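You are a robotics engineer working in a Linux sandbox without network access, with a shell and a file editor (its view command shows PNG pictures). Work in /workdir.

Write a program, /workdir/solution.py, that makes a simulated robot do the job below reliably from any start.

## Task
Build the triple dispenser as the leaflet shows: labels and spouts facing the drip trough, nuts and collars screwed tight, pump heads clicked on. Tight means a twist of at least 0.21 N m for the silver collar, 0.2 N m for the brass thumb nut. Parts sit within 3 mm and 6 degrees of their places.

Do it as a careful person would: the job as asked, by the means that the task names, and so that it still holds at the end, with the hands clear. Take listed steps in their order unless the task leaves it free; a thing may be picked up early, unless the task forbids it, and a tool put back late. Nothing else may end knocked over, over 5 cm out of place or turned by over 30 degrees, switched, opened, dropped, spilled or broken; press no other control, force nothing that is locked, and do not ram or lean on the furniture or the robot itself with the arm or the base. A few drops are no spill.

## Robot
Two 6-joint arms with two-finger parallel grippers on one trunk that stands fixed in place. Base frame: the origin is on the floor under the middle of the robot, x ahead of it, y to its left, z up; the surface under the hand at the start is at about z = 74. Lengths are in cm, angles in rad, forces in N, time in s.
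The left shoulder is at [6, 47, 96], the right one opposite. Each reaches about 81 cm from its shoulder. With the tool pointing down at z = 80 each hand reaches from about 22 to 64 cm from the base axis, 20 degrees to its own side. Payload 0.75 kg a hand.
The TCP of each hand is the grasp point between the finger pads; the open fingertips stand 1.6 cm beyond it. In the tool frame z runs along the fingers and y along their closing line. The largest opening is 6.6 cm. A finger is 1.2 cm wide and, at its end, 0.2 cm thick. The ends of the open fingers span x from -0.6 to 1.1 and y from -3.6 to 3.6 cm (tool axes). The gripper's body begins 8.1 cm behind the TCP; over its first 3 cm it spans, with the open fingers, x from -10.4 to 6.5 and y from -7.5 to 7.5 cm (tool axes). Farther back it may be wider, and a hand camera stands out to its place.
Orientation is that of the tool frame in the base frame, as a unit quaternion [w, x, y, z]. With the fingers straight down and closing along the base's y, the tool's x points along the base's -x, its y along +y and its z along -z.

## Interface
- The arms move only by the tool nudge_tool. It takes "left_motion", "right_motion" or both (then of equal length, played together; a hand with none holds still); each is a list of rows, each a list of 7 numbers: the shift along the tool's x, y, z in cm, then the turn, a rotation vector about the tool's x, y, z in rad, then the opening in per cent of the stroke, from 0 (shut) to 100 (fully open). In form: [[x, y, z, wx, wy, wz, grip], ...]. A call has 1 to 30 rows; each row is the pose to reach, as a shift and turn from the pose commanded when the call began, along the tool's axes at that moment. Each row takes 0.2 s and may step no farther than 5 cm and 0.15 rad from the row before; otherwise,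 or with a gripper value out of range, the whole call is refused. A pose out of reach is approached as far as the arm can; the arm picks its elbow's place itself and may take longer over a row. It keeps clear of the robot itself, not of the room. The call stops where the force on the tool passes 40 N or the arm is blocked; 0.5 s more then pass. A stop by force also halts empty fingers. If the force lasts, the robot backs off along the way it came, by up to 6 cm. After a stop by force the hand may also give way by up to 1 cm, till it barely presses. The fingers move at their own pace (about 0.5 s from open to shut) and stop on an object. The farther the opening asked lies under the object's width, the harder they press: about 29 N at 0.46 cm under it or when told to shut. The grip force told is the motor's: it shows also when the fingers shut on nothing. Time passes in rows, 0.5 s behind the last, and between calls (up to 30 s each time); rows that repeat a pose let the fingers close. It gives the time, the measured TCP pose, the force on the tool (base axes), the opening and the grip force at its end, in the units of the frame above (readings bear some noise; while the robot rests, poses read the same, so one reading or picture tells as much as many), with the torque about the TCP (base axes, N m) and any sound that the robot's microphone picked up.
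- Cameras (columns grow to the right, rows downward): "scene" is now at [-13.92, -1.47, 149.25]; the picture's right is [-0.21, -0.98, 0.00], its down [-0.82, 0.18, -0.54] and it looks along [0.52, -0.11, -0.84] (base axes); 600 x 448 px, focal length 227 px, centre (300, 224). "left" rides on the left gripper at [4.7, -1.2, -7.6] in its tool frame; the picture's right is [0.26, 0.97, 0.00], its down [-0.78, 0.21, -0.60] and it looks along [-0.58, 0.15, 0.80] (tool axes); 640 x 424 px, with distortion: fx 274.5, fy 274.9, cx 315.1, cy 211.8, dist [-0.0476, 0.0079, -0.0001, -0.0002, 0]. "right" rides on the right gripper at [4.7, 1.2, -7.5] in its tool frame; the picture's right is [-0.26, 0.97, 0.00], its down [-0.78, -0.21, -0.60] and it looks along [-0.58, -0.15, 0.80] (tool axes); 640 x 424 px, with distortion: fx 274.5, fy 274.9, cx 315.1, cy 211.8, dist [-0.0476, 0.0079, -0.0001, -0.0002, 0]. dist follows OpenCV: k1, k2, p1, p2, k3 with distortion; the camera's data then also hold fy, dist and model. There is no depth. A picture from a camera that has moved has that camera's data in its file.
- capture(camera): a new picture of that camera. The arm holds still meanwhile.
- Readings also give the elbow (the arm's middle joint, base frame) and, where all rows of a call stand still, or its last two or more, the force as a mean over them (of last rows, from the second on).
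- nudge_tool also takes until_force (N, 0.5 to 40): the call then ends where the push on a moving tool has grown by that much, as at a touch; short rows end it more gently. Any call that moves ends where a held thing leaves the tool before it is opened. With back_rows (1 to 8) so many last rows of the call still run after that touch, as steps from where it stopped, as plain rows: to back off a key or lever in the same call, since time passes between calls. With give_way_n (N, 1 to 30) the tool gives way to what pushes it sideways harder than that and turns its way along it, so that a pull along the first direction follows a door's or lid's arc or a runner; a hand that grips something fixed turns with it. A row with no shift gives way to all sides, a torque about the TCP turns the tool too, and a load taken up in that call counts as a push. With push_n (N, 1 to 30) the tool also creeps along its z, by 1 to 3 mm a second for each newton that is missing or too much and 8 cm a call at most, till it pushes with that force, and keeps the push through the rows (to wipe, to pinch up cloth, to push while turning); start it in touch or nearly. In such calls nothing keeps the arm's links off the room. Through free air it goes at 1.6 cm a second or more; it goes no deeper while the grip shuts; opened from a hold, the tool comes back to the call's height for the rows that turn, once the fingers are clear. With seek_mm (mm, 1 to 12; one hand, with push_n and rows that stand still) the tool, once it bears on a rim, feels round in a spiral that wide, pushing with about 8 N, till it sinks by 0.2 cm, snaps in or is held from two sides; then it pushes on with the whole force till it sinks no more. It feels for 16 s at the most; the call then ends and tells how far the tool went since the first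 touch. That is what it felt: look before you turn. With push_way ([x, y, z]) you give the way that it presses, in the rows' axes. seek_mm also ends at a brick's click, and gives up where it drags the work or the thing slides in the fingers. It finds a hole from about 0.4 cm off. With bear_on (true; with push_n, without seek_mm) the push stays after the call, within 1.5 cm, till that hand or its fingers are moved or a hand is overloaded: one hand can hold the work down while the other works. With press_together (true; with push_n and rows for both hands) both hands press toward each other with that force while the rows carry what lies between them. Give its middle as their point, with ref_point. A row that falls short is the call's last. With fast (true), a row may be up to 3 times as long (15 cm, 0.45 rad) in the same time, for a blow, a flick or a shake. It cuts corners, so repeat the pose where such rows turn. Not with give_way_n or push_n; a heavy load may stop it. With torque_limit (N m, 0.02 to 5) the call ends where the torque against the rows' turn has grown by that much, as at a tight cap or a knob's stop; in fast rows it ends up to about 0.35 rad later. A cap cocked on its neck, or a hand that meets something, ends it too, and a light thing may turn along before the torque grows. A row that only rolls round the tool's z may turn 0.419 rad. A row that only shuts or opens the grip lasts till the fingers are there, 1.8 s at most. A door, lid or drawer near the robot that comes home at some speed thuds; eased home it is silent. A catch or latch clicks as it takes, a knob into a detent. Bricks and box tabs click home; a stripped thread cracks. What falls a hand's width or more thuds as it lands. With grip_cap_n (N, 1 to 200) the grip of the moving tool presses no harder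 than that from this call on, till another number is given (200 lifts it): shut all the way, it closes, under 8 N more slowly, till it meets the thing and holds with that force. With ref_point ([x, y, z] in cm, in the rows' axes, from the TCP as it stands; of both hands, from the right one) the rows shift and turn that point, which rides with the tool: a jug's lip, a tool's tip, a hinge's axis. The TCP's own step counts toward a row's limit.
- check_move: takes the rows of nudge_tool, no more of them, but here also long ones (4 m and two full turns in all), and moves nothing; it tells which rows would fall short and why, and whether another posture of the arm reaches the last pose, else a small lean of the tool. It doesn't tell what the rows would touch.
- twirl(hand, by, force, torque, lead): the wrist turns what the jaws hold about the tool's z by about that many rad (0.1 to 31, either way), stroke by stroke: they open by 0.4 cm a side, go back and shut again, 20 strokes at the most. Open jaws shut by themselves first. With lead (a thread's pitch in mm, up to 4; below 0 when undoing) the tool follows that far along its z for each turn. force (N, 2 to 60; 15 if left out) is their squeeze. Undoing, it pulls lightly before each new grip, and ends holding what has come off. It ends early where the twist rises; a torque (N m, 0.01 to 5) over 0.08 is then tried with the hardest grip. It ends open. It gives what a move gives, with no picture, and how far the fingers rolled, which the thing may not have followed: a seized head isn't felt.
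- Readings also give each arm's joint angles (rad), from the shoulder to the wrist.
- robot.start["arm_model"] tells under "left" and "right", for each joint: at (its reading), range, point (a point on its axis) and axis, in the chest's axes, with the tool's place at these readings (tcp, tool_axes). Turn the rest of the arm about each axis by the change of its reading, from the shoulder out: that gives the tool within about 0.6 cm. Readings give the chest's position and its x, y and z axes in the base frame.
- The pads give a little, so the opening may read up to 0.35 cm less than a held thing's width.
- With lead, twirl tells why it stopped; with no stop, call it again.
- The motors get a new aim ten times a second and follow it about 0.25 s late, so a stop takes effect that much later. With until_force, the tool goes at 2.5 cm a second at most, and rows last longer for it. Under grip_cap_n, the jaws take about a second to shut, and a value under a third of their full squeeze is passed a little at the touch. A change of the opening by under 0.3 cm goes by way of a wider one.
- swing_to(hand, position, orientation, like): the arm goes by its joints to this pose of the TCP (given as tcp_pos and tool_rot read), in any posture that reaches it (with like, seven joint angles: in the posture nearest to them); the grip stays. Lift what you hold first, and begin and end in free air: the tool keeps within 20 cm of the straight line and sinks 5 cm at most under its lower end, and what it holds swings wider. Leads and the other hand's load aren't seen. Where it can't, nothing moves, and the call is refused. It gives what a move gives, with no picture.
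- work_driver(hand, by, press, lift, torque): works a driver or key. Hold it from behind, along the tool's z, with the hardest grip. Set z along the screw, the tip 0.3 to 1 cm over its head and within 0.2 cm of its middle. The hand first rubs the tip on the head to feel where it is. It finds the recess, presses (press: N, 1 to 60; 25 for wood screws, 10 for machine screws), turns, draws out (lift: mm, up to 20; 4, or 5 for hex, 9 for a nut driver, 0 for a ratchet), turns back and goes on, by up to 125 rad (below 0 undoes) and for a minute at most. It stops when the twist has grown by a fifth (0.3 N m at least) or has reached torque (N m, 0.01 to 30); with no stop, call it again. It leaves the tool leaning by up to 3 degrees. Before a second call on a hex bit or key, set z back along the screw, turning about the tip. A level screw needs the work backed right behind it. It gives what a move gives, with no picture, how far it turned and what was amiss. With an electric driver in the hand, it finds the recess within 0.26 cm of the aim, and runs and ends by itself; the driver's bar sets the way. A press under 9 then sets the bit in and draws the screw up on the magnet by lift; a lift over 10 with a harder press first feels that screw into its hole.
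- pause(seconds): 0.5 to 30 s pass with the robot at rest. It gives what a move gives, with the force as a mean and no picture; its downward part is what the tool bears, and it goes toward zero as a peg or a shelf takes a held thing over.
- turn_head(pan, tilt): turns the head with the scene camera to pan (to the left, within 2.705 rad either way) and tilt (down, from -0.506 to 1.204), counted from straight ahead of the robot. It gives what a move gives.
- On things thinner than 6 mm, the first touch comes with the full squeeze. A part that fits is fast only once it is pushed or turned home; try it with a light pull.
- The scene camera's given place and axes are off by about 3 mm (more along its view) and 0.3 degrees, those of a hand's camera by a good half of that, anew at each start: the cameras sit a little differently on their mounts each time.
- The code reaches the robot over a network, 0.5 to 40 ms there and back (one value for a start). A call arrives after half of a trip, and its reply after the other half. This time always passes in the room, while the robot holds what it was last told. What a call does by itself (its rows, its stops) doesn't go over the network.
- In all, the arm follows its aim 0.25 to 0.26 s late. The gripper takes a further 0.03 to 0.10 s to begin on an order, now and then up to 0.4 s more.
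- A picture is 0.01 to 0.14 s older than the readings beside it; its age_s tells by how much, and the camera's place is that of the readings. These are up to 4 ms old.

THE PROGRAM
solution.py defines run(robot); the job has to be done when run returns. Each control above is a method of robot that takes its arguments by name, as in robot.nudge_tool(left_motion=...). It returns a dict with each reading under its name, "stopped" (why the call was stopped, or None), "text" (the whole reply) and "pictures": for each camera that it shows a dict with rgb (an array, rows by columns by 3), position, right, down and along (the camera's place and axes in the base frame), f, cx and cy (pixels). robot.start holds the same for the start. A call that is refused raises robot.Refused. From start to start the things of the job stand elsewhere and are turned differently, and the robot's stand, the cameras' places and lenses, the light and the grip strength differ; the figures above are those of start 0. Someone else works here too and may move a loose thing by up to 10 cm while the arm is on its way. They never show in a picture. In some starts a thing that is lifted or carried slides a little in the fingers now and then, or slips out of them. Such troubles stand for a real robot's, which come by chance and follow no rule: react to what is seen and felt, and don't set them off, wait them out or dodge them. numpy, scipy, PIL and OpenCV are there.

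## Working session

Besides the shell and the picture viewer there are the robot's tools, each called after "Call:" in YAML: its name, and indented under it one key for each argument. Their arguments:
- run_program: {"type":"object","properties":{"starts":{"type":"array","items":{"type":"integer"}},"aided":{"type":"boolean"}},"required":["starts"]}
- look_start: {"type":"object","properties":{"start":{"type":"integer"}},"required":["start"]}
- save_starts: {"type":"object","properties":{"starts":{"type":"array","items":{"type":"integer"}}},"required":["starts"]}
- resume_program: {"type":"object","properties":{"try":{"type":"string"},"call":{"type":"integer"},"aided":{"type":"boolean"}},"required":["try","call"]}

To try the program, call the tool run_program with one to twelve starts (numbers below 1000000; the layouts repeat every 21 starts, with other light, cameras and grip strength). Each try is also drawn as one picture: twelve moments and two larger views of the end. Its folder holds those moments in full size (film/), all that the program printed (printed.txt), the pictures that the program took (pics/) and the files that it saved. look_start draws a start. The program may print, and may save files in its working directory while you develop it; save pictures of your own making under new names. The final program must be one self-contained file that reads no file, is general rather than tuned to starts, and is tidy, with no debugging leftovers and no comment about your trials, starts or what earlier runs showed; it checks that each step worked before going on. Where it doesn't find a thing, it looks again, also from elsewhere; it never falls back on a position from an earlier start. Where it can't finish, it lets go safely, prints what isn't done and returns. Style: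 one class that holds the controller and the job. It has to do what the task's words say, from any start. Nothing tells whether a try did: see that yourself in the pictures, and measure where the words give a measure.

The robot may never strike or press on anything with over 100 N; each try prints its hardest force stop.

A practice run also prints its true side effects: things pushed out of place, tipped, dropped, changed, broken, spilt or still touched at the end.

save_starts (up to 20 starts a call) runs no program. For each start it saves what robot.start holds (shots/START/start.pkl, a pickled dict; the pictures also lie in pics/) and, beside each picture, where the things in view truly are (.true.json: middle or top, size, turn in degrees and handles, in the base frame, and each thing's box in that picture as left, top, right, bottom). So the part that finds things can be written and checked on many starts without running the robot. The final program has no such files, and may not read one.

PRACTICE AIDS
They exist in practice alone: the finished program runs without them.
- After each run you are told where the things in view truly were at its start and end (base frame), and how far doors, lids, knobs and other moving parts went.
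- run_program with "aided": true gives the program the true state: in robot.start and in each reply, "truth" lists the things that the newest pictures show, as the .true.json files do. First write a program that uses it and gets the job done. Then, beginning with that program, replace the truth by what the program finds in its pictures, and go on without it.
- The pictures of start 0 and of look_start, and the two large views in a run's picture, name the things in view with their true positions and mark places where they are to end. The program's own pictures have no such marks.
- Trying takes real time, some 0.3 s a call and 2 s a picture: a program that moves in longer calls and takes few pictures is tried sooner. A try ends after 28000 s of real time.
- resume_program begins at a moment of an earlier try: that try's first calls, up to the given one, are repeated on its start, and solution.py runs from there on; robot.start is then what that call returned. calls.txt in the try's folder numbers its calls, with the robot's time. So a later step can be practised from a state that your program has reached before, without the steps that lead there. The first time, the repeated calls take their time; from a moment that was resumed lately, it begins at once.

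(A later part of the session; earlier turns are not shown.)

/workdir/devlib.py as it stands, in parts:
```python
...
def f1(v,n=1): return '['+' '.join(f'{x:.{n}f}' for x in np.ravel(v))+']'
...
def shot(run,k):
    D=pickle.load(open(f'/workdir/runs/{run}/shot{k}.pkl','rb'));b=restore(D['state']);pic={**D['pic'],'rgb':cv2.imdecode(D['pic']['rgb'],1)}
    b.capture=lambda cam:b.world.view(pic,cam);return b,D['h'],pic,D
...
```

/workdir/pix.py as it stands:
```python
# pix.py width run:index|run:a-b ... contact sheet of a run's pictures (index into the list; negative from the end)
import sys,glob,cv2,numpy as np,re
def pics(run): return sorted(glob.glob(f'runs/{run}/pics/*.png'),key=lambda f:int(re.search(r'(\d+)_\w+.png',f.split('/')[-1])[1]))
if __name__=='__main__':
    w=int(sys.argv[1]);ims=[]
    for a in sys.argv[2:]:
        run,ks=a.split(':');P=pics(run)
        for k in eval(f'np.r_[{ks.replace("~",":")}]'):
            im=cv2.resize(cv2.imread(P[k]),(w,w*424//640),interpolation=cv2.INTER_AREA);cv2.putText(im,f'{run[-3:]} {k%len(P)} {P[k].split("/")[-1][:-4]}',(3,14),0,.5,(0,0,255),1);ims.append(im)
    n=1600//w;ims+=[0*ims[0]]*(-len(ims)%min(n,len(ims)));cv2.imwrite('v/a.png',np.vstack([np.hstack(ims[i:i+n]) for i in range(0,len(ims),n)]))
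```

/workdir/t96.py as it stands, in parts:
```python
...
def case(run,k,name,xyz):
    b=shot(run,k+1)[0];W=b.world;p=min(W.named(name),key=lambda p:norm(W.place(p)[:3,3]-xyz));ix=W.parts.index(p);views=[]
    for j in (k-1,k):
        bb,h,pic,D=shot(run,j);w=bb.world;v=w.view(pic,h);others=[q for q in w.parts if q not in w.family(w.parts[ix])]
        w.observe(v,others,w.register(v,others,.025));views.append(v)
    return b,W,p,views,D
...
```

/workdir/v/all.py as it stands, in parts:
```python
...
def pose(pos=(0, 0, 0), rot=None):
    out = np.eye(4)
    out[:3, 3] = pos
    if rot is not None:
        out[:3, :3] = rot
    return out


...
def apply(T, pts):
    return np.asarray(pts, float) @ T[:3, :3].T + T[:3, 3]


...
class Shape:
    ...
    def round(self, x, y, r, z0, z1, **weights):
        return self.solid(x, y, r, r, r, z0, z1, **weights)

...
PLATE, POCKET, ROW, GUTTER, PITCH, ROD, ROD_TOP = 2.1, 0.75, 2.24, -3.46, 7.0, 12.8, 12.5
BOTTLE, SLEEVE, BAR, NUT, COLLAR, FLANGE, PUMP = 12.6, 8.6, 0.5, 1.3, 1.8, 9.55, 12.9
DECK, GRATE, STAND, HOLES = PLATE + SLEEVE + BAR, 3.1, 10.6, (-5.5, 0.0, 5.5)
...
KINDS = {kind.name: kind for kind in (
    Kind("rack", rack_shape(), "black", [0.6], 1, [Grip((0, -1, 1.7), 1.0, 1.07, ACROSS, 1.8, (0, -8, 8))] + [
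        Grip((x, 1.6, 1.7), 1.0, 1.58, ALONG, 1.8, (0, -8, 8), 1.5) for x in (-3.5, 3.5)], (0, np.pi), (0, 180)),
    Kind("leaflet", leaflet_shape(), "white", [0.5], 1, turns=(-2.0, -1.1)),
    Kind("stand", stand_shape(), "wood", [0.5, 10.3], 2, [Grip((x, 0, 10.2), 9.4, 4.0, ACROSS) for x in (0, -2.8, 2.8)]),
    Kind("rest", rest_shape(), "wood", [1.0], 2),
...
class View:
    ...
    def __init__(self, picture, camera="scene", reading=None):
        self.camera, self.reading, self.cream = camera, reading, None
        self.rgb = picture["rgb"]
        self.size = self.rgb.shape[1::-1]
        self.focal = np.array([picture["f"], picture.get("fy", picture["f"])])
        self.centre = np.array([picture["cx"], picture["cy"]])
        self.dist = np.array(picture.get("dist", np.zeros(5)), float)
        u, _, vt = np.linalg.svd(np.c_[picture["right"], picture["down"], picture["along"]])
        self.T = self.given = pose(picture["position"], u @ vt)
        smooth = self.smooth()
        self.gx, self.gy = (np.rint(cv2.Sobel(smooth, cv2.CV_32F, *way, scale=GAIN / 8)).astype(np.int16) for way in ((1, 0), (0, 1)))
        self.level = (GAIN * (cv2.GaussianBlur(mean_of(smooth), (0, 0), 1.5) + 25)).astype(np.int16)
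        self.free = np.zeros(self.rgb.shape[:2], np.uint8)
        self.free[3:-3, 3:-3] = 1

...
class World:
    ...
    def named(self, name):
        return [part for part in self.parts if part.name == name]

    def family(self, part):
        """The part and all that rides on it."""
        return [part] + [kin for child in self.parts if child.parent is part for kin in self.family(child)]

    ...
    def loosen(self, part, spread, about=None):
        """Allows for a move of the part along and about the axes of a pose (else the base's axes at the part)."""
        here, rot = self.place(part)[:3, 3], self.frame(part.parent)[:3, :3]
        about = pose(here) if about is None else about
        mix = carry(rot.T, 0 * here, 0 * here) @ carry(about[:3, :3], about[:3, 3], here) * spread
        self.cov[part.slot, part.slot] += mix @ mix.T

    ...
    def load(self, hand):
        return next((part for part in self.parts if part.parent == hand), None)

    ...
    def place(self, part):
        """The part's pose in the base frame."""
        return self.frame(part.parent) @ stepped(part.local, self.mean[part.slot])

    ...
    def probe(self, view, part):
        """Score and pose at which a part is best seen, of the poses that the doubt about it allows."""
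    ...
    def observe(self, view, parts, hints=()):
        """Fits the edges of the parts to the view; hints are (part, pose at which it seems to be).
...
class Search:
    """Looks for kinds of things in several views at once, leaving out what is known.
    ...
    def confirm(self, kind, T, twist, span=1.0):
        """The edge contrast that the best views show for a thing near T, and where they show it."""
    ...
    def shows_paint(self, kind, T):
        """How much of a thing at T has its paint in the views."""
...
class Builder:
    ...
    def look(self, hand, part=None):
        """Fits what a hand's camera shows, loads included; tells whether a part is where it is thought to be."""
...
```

View /workdir/v/a.png

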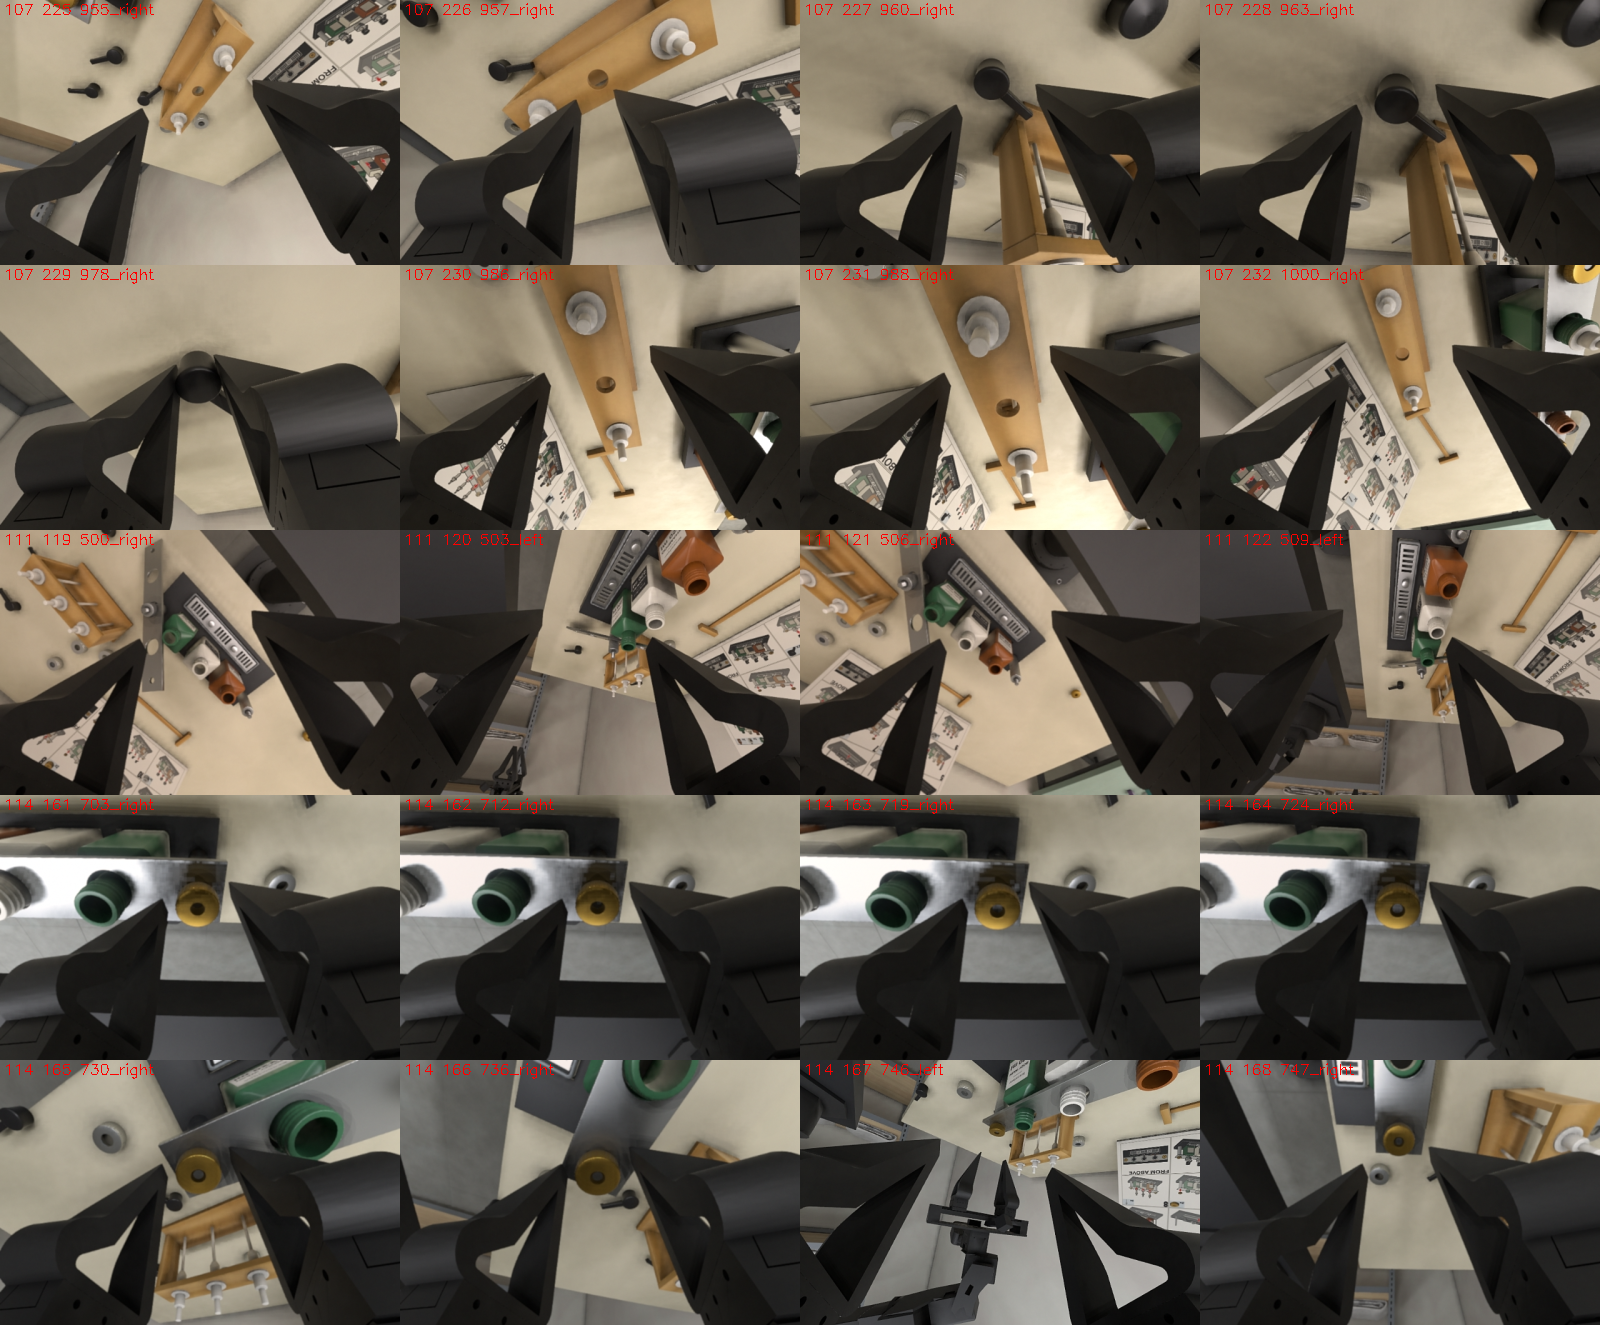

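```bash
cd /workdir; python3 - <<'EOF'
from pix import *
import json
for run,n in (('028_start114',62),('028_start111',16)):
  P=pics(run);print()
  for k,f in list(enumerate(P))[-n:]:
    d=json.load(open(f[:-3]+'json'));print(k,f.split('/')[-1][:5],str(np.round(d['position']).astype(int).tolist()).replace(' ',''),end='; ')
EOF
rm -f v/a.png; python3 pix.py 400 028_start114:125~157:2
```

```text
107 465_l [23,2,101]; 108 474_r [33,-24,95]; 109 476_l [51,37,93]; 110 479_l [51,37,90]; 111 488_l [35,9,103]; 112 489_r [23,-17,101]; 113 495_r [23,-17,101]; 114 496_l [35,9,103]; 115 499_l [35,9,102]; 116 511_l [35,9,100]; 117 512_r [23,-17,101]; 118 521_l [35,9,96]; 119 523_l [63,13,89]; 120 525_l [63,13,86]; 121 532_l [46,20,101]; 122 535_r [51,-12,91]; 123 537_l [56,11,84]; 124 539_l [56,10,81]; 125 545_l [45,6,81]; 126 556_r [48,-9,85]; 127 558_r [48,-9,82]; 128 564_r [37,-18,96]; 129 565_l [23,14,102]; 130 568_l [23,14,102]; 131 569_r [37,-18,96]; 132 576_r [37,-18,95]; 133 577_l [23,14,102]; 134 582_l [23,14,102]; 135 583_r [37,-18,95]; 136 594_r [37,-18,97]; 137 596_l [45,30,87]; 138 598_l [46,30,84]; 139 604_l [32,18,85]; 140 612_r [26,10,85]; 141 614_r [26,9,82]; 142 626_l [30,10,108]; 143 630_r [28,0,100]; 144 633_l [30,15,90]; 145 635_l [33,10,91]; 146 639_r [26,10,85]; 147 641_r [26,10,82]; 148 647_r [33,-26,95]; 149 648_l [23,2,101]; 150 652_l [23,2,101]; 151 653_r [33,-27,94]; 152 656_r [33,-27,94]; 153 663_r [33,-27,93]; 154 664_l [23,1,101]; 155 671_r [33,-27,97]; 156 673_l [23,1,101]; 157 674_r [43,-21,99]; 158 676_r [43,-21,96]; 159 682_r [43,-21,95]; 160 692_r [43,-21,95]; 161 703_r [43,-21,96]; 162 712_r [43,-21,96]; 163 719_r [43,-21,95]; 164 724_r [43,-21,95]; 165 730_r [34,-19,95]; 166 736_r [36,-16,95]; 167 746_l [23,1,101]; 168 747_r [38,-16,100]; 
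107 470_r [47,-43,111]; 108 472_r [35,-45,111]; 109 474_r [23,-43,111]; 110 477_l [23,18,111]; 111 479_l [45,21,111]; 112 481_l [47,43,111]; 113 483_l [35,45,111]; 114 485_l [23,42,111]; 115 487_r [27,-13,114]; 116 490_l [33,7,111]; 117 493_r [30,-13,114]; 118 497_l [26,7,106]; 119 500_r [31,-14,113]; 120 503_l [26,5,105]; 121 506_r [26,-14,113]; 122 509_l [33,6,110]; Traceback (most recent call last):
  File "/workdir/pix.py", line 7, in <module>
    run,ks=a.split(':');P=pics(run)
    ^^^^^^
ValueError: too many values to unpack (expected 2)
```

View /workdir/v/a.png

```text
The path /workdir/v/a.png does not exist. Please provide a valid path.
```

```bash
cd /workdir; rm -f v/a.png; python3 pix.py 533 028_start114:130,133,134,135,136,143,149,167 028_start111:115
```

```text
(no output)
```

View /workdir/v/a.png

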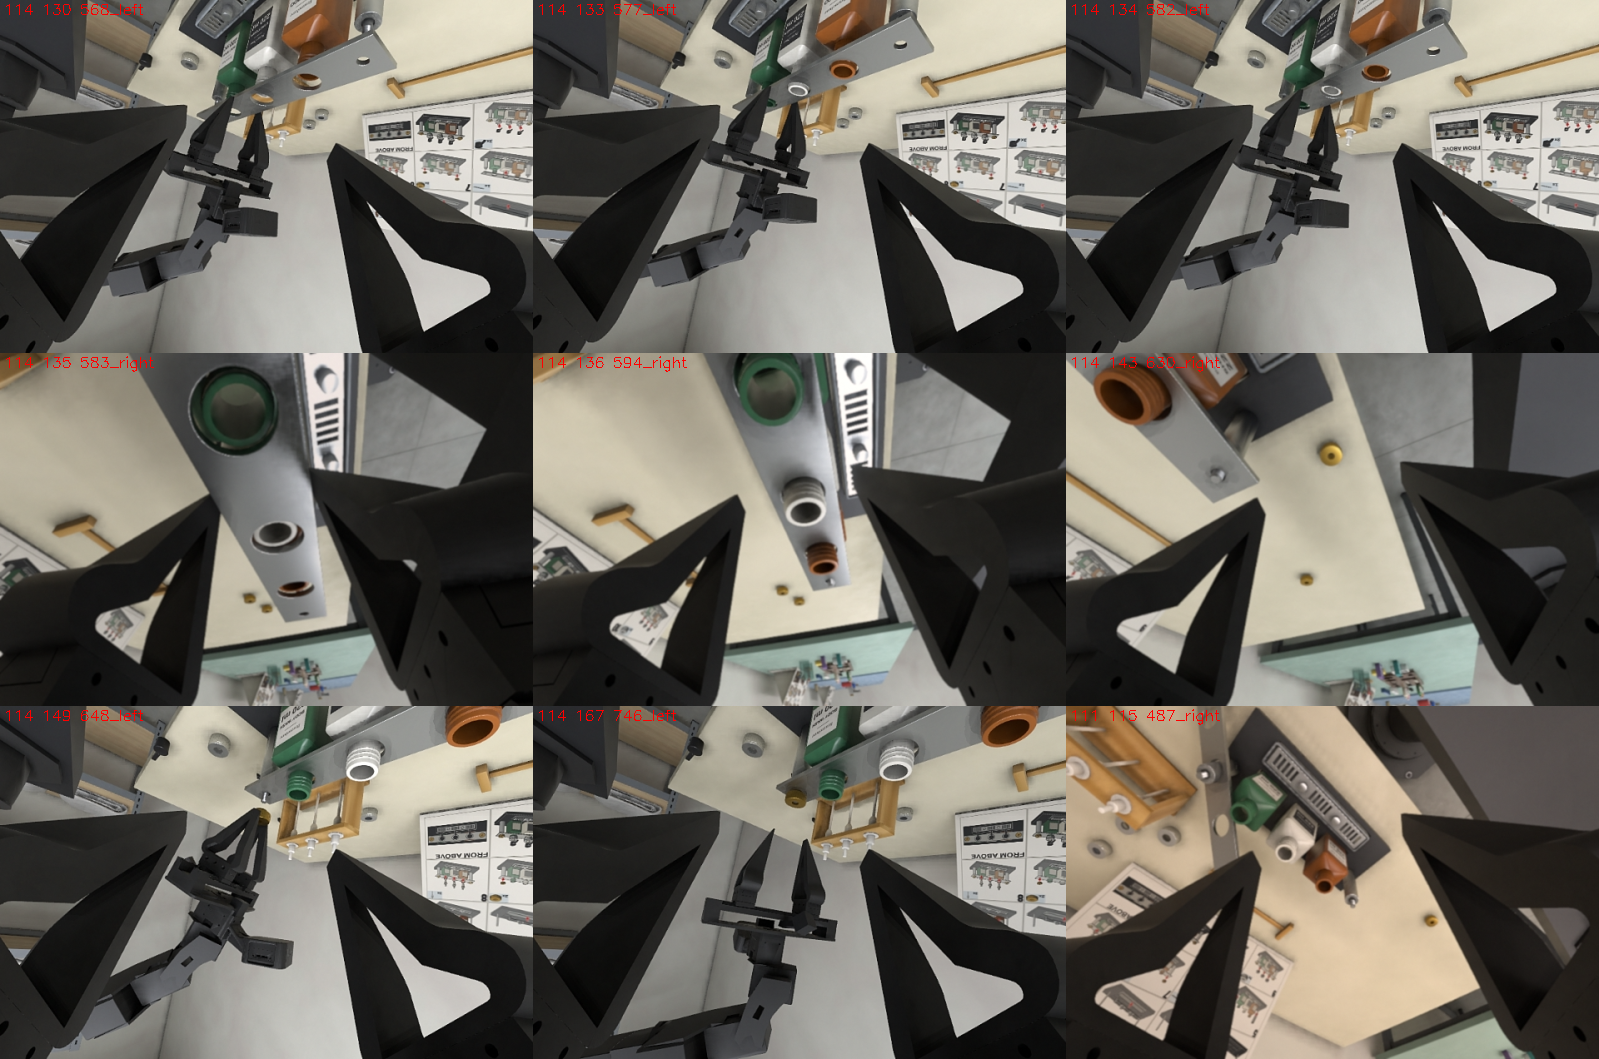

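```bash
cd /workdir; sed -n '/def tilted/,/^$/p;/def skin/,/^$/p' src/b_shape.py; sed -n '/^def painted/,/^class/p;/^class View/,/def sample/p' src/d_view.py | head -75; cat > t101.py <<'EOF'
from t96 import *
if sys.argv[1]=='a':
  for run,k,xyz in (('87',170,(50.7,-39.9,75.2)),('89',151,(55.6,-49.3,75.2)),('92',187,(49,-35,75.2))):
    b,W,p,views,D=case('027_start'+run,k,'pump',np.array(xyz));st=W.named('stand')[0];pumps=W.family(st)[1:];S=Search(W,views,without=pumps)
    print([round(q.local[0,3]) for q in pumps],[(round(S.confirm(KINDS['pump'],T,0,.4)[0],2),round(S.shows_paint(KINDS['pump'],T),2)) for T in (W.place(st)@pose((x,0,STAND-FLANGE)) for x in HOLES)])
else:
  for f in sorted(glob.glob('runs/0[12]*/log.txt')):
    t=open(f).read();m=re.search(r'#(\d+) [rl] +bar[^\n]*\n[^\n]*== fit nut',t)
    if not m or not os.path.exists(f[:-7]+f'shot{m[1]}.pkl'): continue
    try: b,h,pic,D=shot(f.split('/')[1],int(m[1]))
    except Exception: continue
    W=b.world;p=W.named('bar')[0];p.grip=p.kind.grips[0];b.look(h,p)
    W.loosen(p,(0.1,0.1,0.25,0.005,0.025,0),W.place(p));W.observe(b.view,W.parts,[(p,W.probe(b.view,p)[1])])
    print(f[5:17],f1(apply(W.place(p),[(-ROD,0,BAR),(0,0,BAR),(ROD,0,BAR)])[:,2]-W.place(b.rack)[2,3]-DECK,2),end='; ')
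EOF
(python3 t101.py a > /tmp/a1 2>&1 & python3 t101.py b > /tmp/a2 2>&1; wait); cat /tmp/a1 /tmp/a2; python3 - <<'EOF'
from pix import *
import json
P=pics('028_start106');print()
print([k for k,f in enumerate(P) if json.load(open(f[:-3]+'json'))['position'][2]>103.5 and json.load(open(f[:-3]+'json'))['position'][1]<-20 and k>30])
EOF
```

```text
    def skin(self):
        """Points all over the solids' sides."""
        points = []
        for x, y, a, b, r, z0, z1 in self.solids:
            for z in np.linspace(z0, z1, 2 + int((z1 - z0) / 2.5)):
                ring = Shape().rim(x, y, max(a, 0.26), max(b, 0.26), max(r, 0.26), z).points
                points.append(ring[::3])
        return np.vstack(points)

    def tilted(self, tilt):
        """The pose at which the shape, turned by a rotation vector in degrees, touches the level 0 under its middle."""
        rot = turn(np.radians(tilt))
        return pose(-np.r_[rot[:2] @ self.middle, (self.corners @ rot[2]).min()], rot)

def painted(paint, tint):
    """How well tints (log red/green, log green/blue, log green, each less the table's) fit a paint."""
    red, yellow, light = tint[..., 0], tint[..., 1], tint[..., 2]
    hue = red / np.maximum(yellow, 0.05)
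    grey = ramp(yellow, -0.015, -0.045) * ramp(np.abs(red), 0.18, 0.12)
    return {
        "black": lambda: ramp(light, -0.55, -0.9) * ramp(np.abs(red), 0.2, 0.12) * ramp(yellow, 0.25, 0.15),
        "steel": lambda: grey * ramp(light, -1.15, -0.85),
        "white": lambda: grey * ramp(light, -0.9, -0.5),
        "brass": lambda: ramp(yellow, 0.15, 0.35) * ramp(hue, 0.5, 0.38) * ramp(red, 0.0, 0.04),
        "wood": lambda: ramp(yellow, 0.1, 0.25) * ramp(hue, 0.25, 0.36) * ramp(hue, 0.8, 0.62),
        "brown": lambda: ramp(red, 0.12, 0.25) * ramp(hue, 0.5, 0.65),
        "green": lambda: ramp(red, -0.1, -0.2) * ramp(yellow, -0.03, 0.03),
        "table": lambda: ramp(np.abs(yellow), 0.05, 0.025) * ramp(np.abs(red), 0.05, 0.025) * ramp(light, -0.9, -0.6),
    }[paint]()


class View:
class View:
    """A picture with its lens, its pose, its colour gradients and the readings it was taken at."""

    def __init__(self, picture, camera="scene", reading=None):
        self.camera, self.reading, self.cream = camera, reading, None
        self.rgb = picture["rgb"]
        self.size = self.rgb.shape[1::-1]
        self.focal = np.array([picture["f"], picture.get("fy", picture["f"])])
        self.centre = np.array([picture["cx"], picture["cy"]])
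        self.dist = np.array(picture.get("dist", np.zeros(5)), float)
        u, _, vt = np.linalg.svd(np.c_[picture["right"], picture["down"], picture["along"]])
        self.T = self.given = pose(picture["position"], u @ vt)
        smooth = self.smooth()
        self.gx, self.gy = (np.rint(cv2.Sobel(smooth, cv2.CV_32F, *way, scale=GAIN / 8)).astype(np.int16) for way in ((1, 0), (0, 1)))
        self.level = (GAIN * (cv2.GaussianBlur(mean_of(smooth), (0, 0), 1.5) + 25)).astype(np.int16)
        self.free = np.zeros(self.rgb.shape[:2], np.uint8)
        self.free[3:-3, 3:-3] = 1

    def smooth(self):
        return cv2.GaussianBlur(self.rgb.astype(np.float32), (0, 0), 0.7)

    def colours(self):
        log = np.log(self.smooth() + 4)
        return np.dstack([log[..., 0] - log[..., 1], log[..., 1] - log[..., 2], log[..., 1]])

    def table_colour(self):
        """The commonest bright colour where the table lies, or the one most like that which the camera showed before."""
        coarse = np.argwhere(self.free[::8, ::8])[:, ::-1] * 8
        spot = self.on_level(coarse, TABLE)
        on_table = (spot[:, 0] > 24) & (spot[:, 0] < 70) & (np.abs(spot[:, 1]) < 56) & (self.rays(coarse)[:, 2] < 0)
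        samples, like = self.sample(self.colours(), coarse[on_table] if on_table.sum() > 30 else coarse), self.cream
        if like is None:
            bright = samples[samples[:, 2] >= np.percentile(samples[:, 2], 40)]
            like = bright[(cdist(bright[:, :2], bright[:, :2]) < 0.025).sum(1).argmax()]
        samples = samples[(np.abs(samples - like) < (0.05, 0.05, 0.5)).all(1)]
        return np.median(samples[samples[:, 2] >= np.median(samples[:, 2]) - 0.1], 0) if len(samples) > 10 else like

    @cached_property
    def tint(self):
        """Each pixel's colour against that of the table."""
        return self.colours() - self.table_colour()

    @cached_property
    def ridges(self):
        """Edge contrast from 0 to 255 at each pixel, for each direction of the edge's normal."""
        gx, gy, level = (image.astype(np.float32) for image in (self.gx, self.gy, self.level))
        xx, xy, yy = (mean_of(a * b) / level ** 2 for a, b in ((gx, gx), (gx, gy), (gy, gy)))
        across = [cv2.sqrt(np.abs(xx * float(np.cos(a) ** 2) + xy * float(np.sin(2 * a)) + yy * float(np.sin(a) ** 2)))
                  for a in np.arange(BINS) * np.pi / BINS]
        strength = [np.maximum(across[k] - 1.2 * across[k - BINS // 2], 0) for k in range(BINS)]
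        return np.array([(255 * s / (s + 2 * FAINT)).astype(np.uint8) * self.free for s in strength])

    def pixels(self, local):
        """Pixels of points given in the camera's frame."""
        flat = local[:, :2] / np.maximum(local[:, 2:], 0.3)
        r2 = np.minimum(flat[:, :1] ** 2 + flat[:, 1:] ** 2, 4.0)
        return self.centre + self.focal * flat * (1 + self.dist[0] * r2 + self.dist[1] * r2 * r2)
[5] [(np.float64(0.28), np.float64(0.13)), (np.float64(0.19), np.float64(0.0)), (np.float64(0.52), np.float64(0.53))]
[-6, 0, 6] [(np.float64(0.63), np.float64(0.76)), (np.float64(0.61), np.float64(0.76)), (np.float64(0.62), np.float64(0.61))]
[0, 5] [(np.float64(0.18), np.float64(0.0)), (np.float64(0.6), np.float64(0.5)), (np.float64(0.63), np.float64(0.49))]
018_start21/ [0.41 0.25 0.08]; 018_start23/ [0.11 0.17 0.22]; 018_start25/ [0.10 0.18 0.26]; 018_start27/ [0.13 0.30 0.46]; 018_start28/ [0.12 0.16 0.20]; 018_start29/ [0.18 0.13 0.07]; 018_start31/ [0.13 0.07 0.02]; 019_start32/ [0.13 0.21 0.30]; 019_start33/ [0.11 0.17 0.23]; 027_start87/ [0.24 0.14 0.05]; 027_start89/ [0.11 0.28 0.45]; 027_start92/ [0.54 0.38 0.22]; 027_start94/ [0.55 0.36 0.17]; 027_start95/ [0.12 0.21 0.30]; 027_start98/ [0.42 0.30 0.18]; 027_start99/ [0.17 0.25 0.33]; 
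[231, 234, 237, 240, 243, 246, 249, 252]
```

```bash
cd /workdir; ls src; wc -l src/*.py; cat src/j_see.py
```

```text
a_geom.py
b_shape.py
c_parts.py
d_view.py
e_kin.py
f_world.py
g_find.py
h_plan.py
i_ctrl.py
j_see.py
k_hand.py
l_job.py
z_run.py
    93 src/a_geom.py
   144 src/b_shape.py
   206 src/c_parts.py
   209 src/d_view.py
    83 src/e_kin.py
   417 src/f_world.py
   192 src/g_find.py
   269 src/h_plan.py
   263 src/i_ctrl.py
   269 src/j_see.py
   376 src/k_hand.py
   214 src/l_job.py
     4 src/z_run.py
  2739 total

    # -------------------------------------------------------------- looking

    @staticmethod
    def eyeing(hand, spot, distance, pitch, yaw):
        """The tool pose from which a hand's camera has a spot in the free part of its picture, and the camera's place."""
        eye = np.array([4.72, -1.24 * side_of(hand), -7.58])
        rot = pitched(0, 0, 0, pitch, yaw)[:3, :3]
        T = pose(spot - rot @ (eye + distance * np.array([-0.28, 0.08 * side_of(hand), 0.957])), rot)
        return T, apply(T, eye)

    def free_hands(self):
        return [hand for hand in HANDS if self.world.load(hand) is None]

    def viewpoint(self, spot, distance, normals=(UP,), part=None):
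        """A hand and a tool pose whose camera has a free view of a spot, from the side of one of the normals."""
        options = []
        for hand in self.free_hands():
            for yaw in np.radians(np.arange(-180, 180, 20)):
                for pitch in np.radians(np.arange(-20, 41, 15)):
                    T, eye = self.eyeing(hand, spot, distance, pitch, yaw)
                    facing = max(normal @ (eye - spot) / distance for normal in normals)
                    if facing > 0.3:
                        cost = 4 * (1 - facing) + strain(hand, T, 59.5)
                        options.append((cost, (cost, hand, T, eye)))

        def cost_of(option):
            cost, hand, T, eye = option
            line = spot + np.outer(np.linspace(0.12, 1, 25), eye - spot)
            hidden = Room(self.world, hand, [part]).distance(line, table=False).min() < 0.8
            return cost + 3 * hidden if np.min(Room(self.world, hand).clearance([T], OPEN)) > 2.5 else np.inf

        chosen = cheapest(options, cost_of)[1]
        return None if chosen is None else chosen[1:3]

    def watch(self, hand, spot, busy):
        """Sets a hand's camera on a spot from the side, clear of the other hand at its pose busy."""
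        room, self.watching = Room(self.world, hand, extra=[(SWEPT, busy)]), None
        options = [(0.12 * (distance - 30) + 3 * abs(pitch - 0.8) + 1.5 * abs(yaw - 1.05),
                    self.eyeing(hand, spot, distance, pitch, -side_of(hand) * yaw)[0])
                   for distance in (30, 34, 38, 43) for pitch in (0.8, 0.6, 0.4) for yaw in (1.05, 1.3, 0.8, 1.9)]
        now = self.world.tool(hand)
        options += [(cost - 0.8, now) for cost, T in options if norm(gap(now, T) * (1, 1, 1, 25, 25, 25)) < 7.5]
        for _, T in sorted(options, key=lambda option: option[0]):
            if (T is now or strain(hand, T, 59.5) < 1.5) and np.min(room.clearance([T], OPEN)) > 2.9:
                if T is not now:
                    if self.route(hand, T)[0] > 0:
                        continue
                    self.grip[hand] = 100.0
                    self.travel(hand, T)
                self.watching = hand
                return

    def look_from(self, hand, T):
        self.grip[hand] = 100.0
        self.travel(hand, T)
        return self.capture(hand)

    def survey(self):
        """Finds the table and the rack, learns the errors of both arms, and gives views of the whole table."""
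        world = self.world
        for hand in HANDS:
            self.anchor(hand)
            self.follow(hand, [parked(hand)], 3.6)
            world.learn_mount(self.robot.capture(camera=hand)["pictures"][hand], hand)
        self.take(self.robot.turn_head(pan=0.0, tilt=0.9))
        scene = self.capture("scene")
        world.table = table_outline(scene)
        for name, area in (("rack", WHOLE_TABLE), ("leaflet", (60, 92, -35, 35))):
            found = Search(world, [scene], area).find(KINDS[name])
            if not found:
                raise Trouble(f"the {name} is not to be seen")
            world.add(KINDS[name], found[0][1])
        rack, views = world.parts[0], [scene]
        self.rack = rack
        world.observe(scene, world.parts)
        for hand in HANDS:
            side = side_of(hand)
            view = self.look_from(hand, pitched(world.place(rack)[0, 3] - 9, 15 * side, 103, 0.0, -0.26 * side))
            world.observe(view, [rack], world.register(view, [rack], 0.13))
            views += [view] + self.sweep(hand, world.parts)
        return views

    def sweep(self, hand, parts, shift=0.0):
        """Views from all over one hand's half of the table."""
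        views, side = [], side_of(hand)
        for x, y, pitch in SWEEP:
            views.append(self.look_from(hand, pitched(x, (y + shift) * side, 103, pitch, -0.26 * side)))
            self.world.observe(views[-1], parts, self.world.register(views[-1], parts))
        return views

    def take_stock(self, views):
        """Adds the missing things that the views show; gives the names of those not found, and doubtful finds."""
        world, doubtful = self.world, []
        for stock in STOCK:
            for view in views:
                world.aim(view)
            search = Search(world, views)
            for name in stock:
                missing = stock[name] - len(world.named(name))
                rest = pose(1.4 * UP * (name == "bar"))
                for score, T in search.find(KINDS[name], missing, [rest])[:missing] if missing else ():
                    if score < 1:
                        doubtful += [(Part(KINDS[name], None), T)] * bool(score > 0.3)
                        continue
                    new = [world.add(KINDS[name], T)]
                    if name == "stand":
                        new += [world.add(KINDS["pump"], T @ pose((x, 0, STAND - FLANGE)), new[0], SEATED) for x in HOLES]
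                    if name == "bar":
                        new.append(world.add(KINDS["rest"], T @ inv(rest)))
                    for part in new:
                        search.leave_out(part.shape, world.place(part))
            for view in views:
                world.observe(view, world.parts, world.register(view, world.parts) if stock is STOCK[0] else ())
        for view in views:
            world.aim(view)
            world.read_labels(view)
        return [name for stock in STOCK for name in stock if len(world.named(name)) < stock[name]], doubtful

    def jolt(self, part, share=1.0):
        """Allows for a load's slide and swing between the pads, and for its spin where they hold it by something round."""
        T = self.world.place(part) @ pose(part.grip.spot)
        self.world.loosen(part, share * np.array([0.08, 0.01, 0.14, 0.004, 0.04, 0.004]), pose(T[:3, 3], self.world.tool(part.parent)[:3, :3]))
        self.world.loosen(part, (0, 0, 0, 0, 0, share * 0.08 * (len(part.grip.ways) > 2)), T)

    def look(self, hand, part=None):
        """Fits what a hand's camera shows, loads included; tells whether a part is where it is thought to be."""
        world = self.world
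        view = self.view = self.capture(hand)
        held = [thing for thing in world.parts if thing.parent in HANDS]
        family = [] if part is None else world.family(part)
        standing_parts = [thing for thing in world.parts if thing not in held + self.lost]
        hints = dict(world.register(view, standing_parts, 0.025))
        there = True
        if part is not None:
            T = hints.get(part, world.place(part))
            seems = T @ inv(world.place(part))
            edges = [outline(view, kin.shape, seems @ world.place(kin), world.blockers(view, kin)) for kin in family]
            score, at = slide(view, part.kind, T, 1.0, 0.12, [np.concatenate(column) for column in zip(*edges)])
            there = score > 0.35
            for kin in family:
                hints[kin] = at @ inv(world.place(part)) @ world.place(kin)
        for thing in held:
            self.jolt(thing, 0.08)
            score, seems = world.probe(view, thing)
            if thing.parent == hand and score < 0.65:
                better, at = world.probe_widely(view, thing)
                if better > max(score + 0.1, 0.3):
                    thing.local = inv(world.tool(hand)) @ at
                    self.jolt(thing, 0.7)
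                    score, seems = world.probe(view, thing)
            if score > 0.3:
                hints[thing] = seems
        parts = [thing for thing in standing_parts + held if there or thing not in family]
        found = world.observe(view, parts, [hint for hint in hints.items() if hint[0] in parts])
        for head in world.named("head"):
            if head.parent == hand or (head is part and head.parent is not None):
                world.follow_spout(view, head)
        if part is None:
            return True
        faint = part.kind.paint == "white" or part.kind.fall_of(world.place(part))
        return there and max(found.get(kin, (0,))[0] for kin in family) > (0.2 if faint else 0.3)

    def check(self, hand, part):
        """Makes sure with a hand's camera that a part is where it is thought to be."""
        if not self.look(hand, part):
            self.lose(part)
            raise self.missed(part, f"the {part.name} is not where it should be")

    def missed(self, part, how):
        """The trouble of not meeting a part; from the second time in a row it has to be sought."""
        part.doubts += 1
        if part.doubts > 1:
            self.lose(part)
        return Trouble(how)

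    def views_of(self, part, T, distances):
        """Views of a lost part at T, from above and then from the side, or into an end if it lies."""
        world, views, spot = self.world, [], apply(T, part.shape.middle)
        others = [thing for thing in world.parts if thing not in world.family(part)]
        ways = [T[:3, 2], -T[:3, 2]] if abs(T[2, 2]) < 0.9 else [np.array([0, -np.sign(spot[1]), 0])]
        for distance, normals in zip(distances, ([UP], [0.85 * UP + 0.53 * way for way in ways])):
            where = self.viewpoint(spot, distance, normals, part)
            if where is not None:
                views.append(self.look_from(*where))
                world.observe(views[-1], others, world.register(views[-1], others, 0.025))
        return views

    def sightings(self, part, views, floor, spot=None, reach=0.0):
        """Likely (score, pose) of a lost part on a floor, around a spot or anywhere, best first."""
        area = WHOLE_TABLE if spot is None else (spot[0] - reach, spot[0] + reach, spot[1] - reach, spot[1] + reach)
        rests = [pose()] + [pose(1.4 * UP)] * (part.name == "bar") + [fall.rest for fall in part.kind.falls if part.dropped]
        return Search(self.world, views, area, self.world.family(part), floor).find(part.kind, 1, rests)

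    def in_place(self, part, views):
        """Score and pose of a lost part where it is thought to be, or caught on the way into its seat; over 1 it is there."""
        world, seat = self.world, part.seat
        search, poses, span = Search(world, views, without=world.family(part)), [world.place(part)], 1.0
        if seat is not None and part.parent is seat.parent:
            span = np.clip(0.3 * part.kind.length, 0.4, 1.0)
            if part.turned < 3:
                levels = [seat.thread] + [catch for catch in seat.catches if not seat.thread or catch > seat.thread + 1]
                poses = [standing(*self.seat_of(seat)[:2, 3], yaw_of(poses[0]), self.seat_of(seat)[2, 3] + level) for level in levels]
        finds = [search.confirm(part.kind, T, 0.12, span) for T in poses]
        return max(((edge * max(search.shows_paint(part.kind, T), 0.4) / 0.22, T) for edge, T in finds), key=lambda find: find[0])

    def seek(self, part):
        """Finds a lost part again: where it should be, then nearby, then all over the table, then on the rack."""
        world, spot = self.world, self.world.place(part)[:3, 3]
        others, size = [thing for thing in world.parts if thing not in world.family(part)], part.kind.size
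        views = self.views_of(part, world.place(part), (34, 28))
        score, T = self.in_place(part, views)
        best = 0.0, None, None, None
        if score > 1 and (part.parent is not None or not part.dropped):
            if part.doubts < 3 or part.name in FURNITURE:
                return self.regain(part, T, part.parent, views)
            best, part.dropped = (1.5 / (part.doubts - 1), T, part.parent, views[:]), bool(part.kind.falls)
        places = [(None, TABLE, spot)]
        places += [(hand, TABLE, None) for hand in sorted(self.free_hands(), key=lambda hand: -side_of(hand) * spot[1])]
        places += [(None, TABLE + level, world.place(self.rack)[:3, 3]) for level in (DECK, GRATE, PLATE) if part.name not in FURNITURE]
        for hand, floor, around in places:
            if hand is not None:
                views += self.sweep(hand, others)
            for score, T in self.sightings(part, views, floor, around, 14 + size)[:2]:
                closer = self.views_of(part, T, [14 + 1.5 * size] * 2) if score > 0.25 and (score < 1 or part.dropped) else []
                if closer:
                    score, T = (self.sightings(part, closer, floor, apply(T, part.shape.middle), 5 + size) + [(0, T)])[0]
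                if score > 1:
                    return self.regain(part, T, None, views + closer)
                if closer and score > max(best[0], 0.7 if T[2, 2] > 0.9 else 0.5):
                    best = score, T, None, views + closer
        if best[0]:
            return self.regain(part, *best[1:])
        part.dropped = bool(part.kind.falls)
        raise Trouble(f"the {part.name} is not to be found")

    def regain(self, part, T, parent, views):
        world, seat = self.world, part.seat
        T = Search(world, views[-2:], without=world.family(part)).leaning(part.kind, T)
        world.put(part, T, parent, FALLEN if T[2, 2] < 0.998 else STANDING)
        self.lost.remove(part)
        part.dropped = False
        with world.looking_back():
            world.observe(views[-1], [thing for thing in world.parts if thing not in self.lost])
        if seat is not None:
            seat.filled = parent is seat.parent and (seat.filled or seat.thread > 0) and self.height(part, seat) < seat.thread + 0.3
        if parent is None:
            part.faces[:] = 0
            for view in views:
                world.read_labels(view)

    def label_known(self, bottle):
        """Looks at a bottle's sides till the label's is known, and makes that side its front."""
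        world = self.world
        for looks in range(3):
            first, second = np.sort(bottle.faces)[:1:-1]
            if (first > 0.4 and first > second + 0.4) or (first > -0.2 and second < -0.3):
                side = int(bottle.faces.argmax())
                bottle.local, bottle.faces = spins(bottle.local, 4)[side], np.array([3.0, -1, -1, -1])
                return True
            T = world.place(bottle)
            normals = [-side[:3, 1] for side, seen in zip(spins(T, 4), bottle.faces) if seen > min(-0.3, second - 0.01)]
            where = self.viewpoint(apply(T, (0, 0, 4.5)), 22 + 4 * looks, normals, bottle)
            if where is None or looks == 2:
                return False
            self.grip[where[0]] = 100.0
            self.travel(*where)
            self.check(where[0], bottle)
            world.read_labels(self.view)
```

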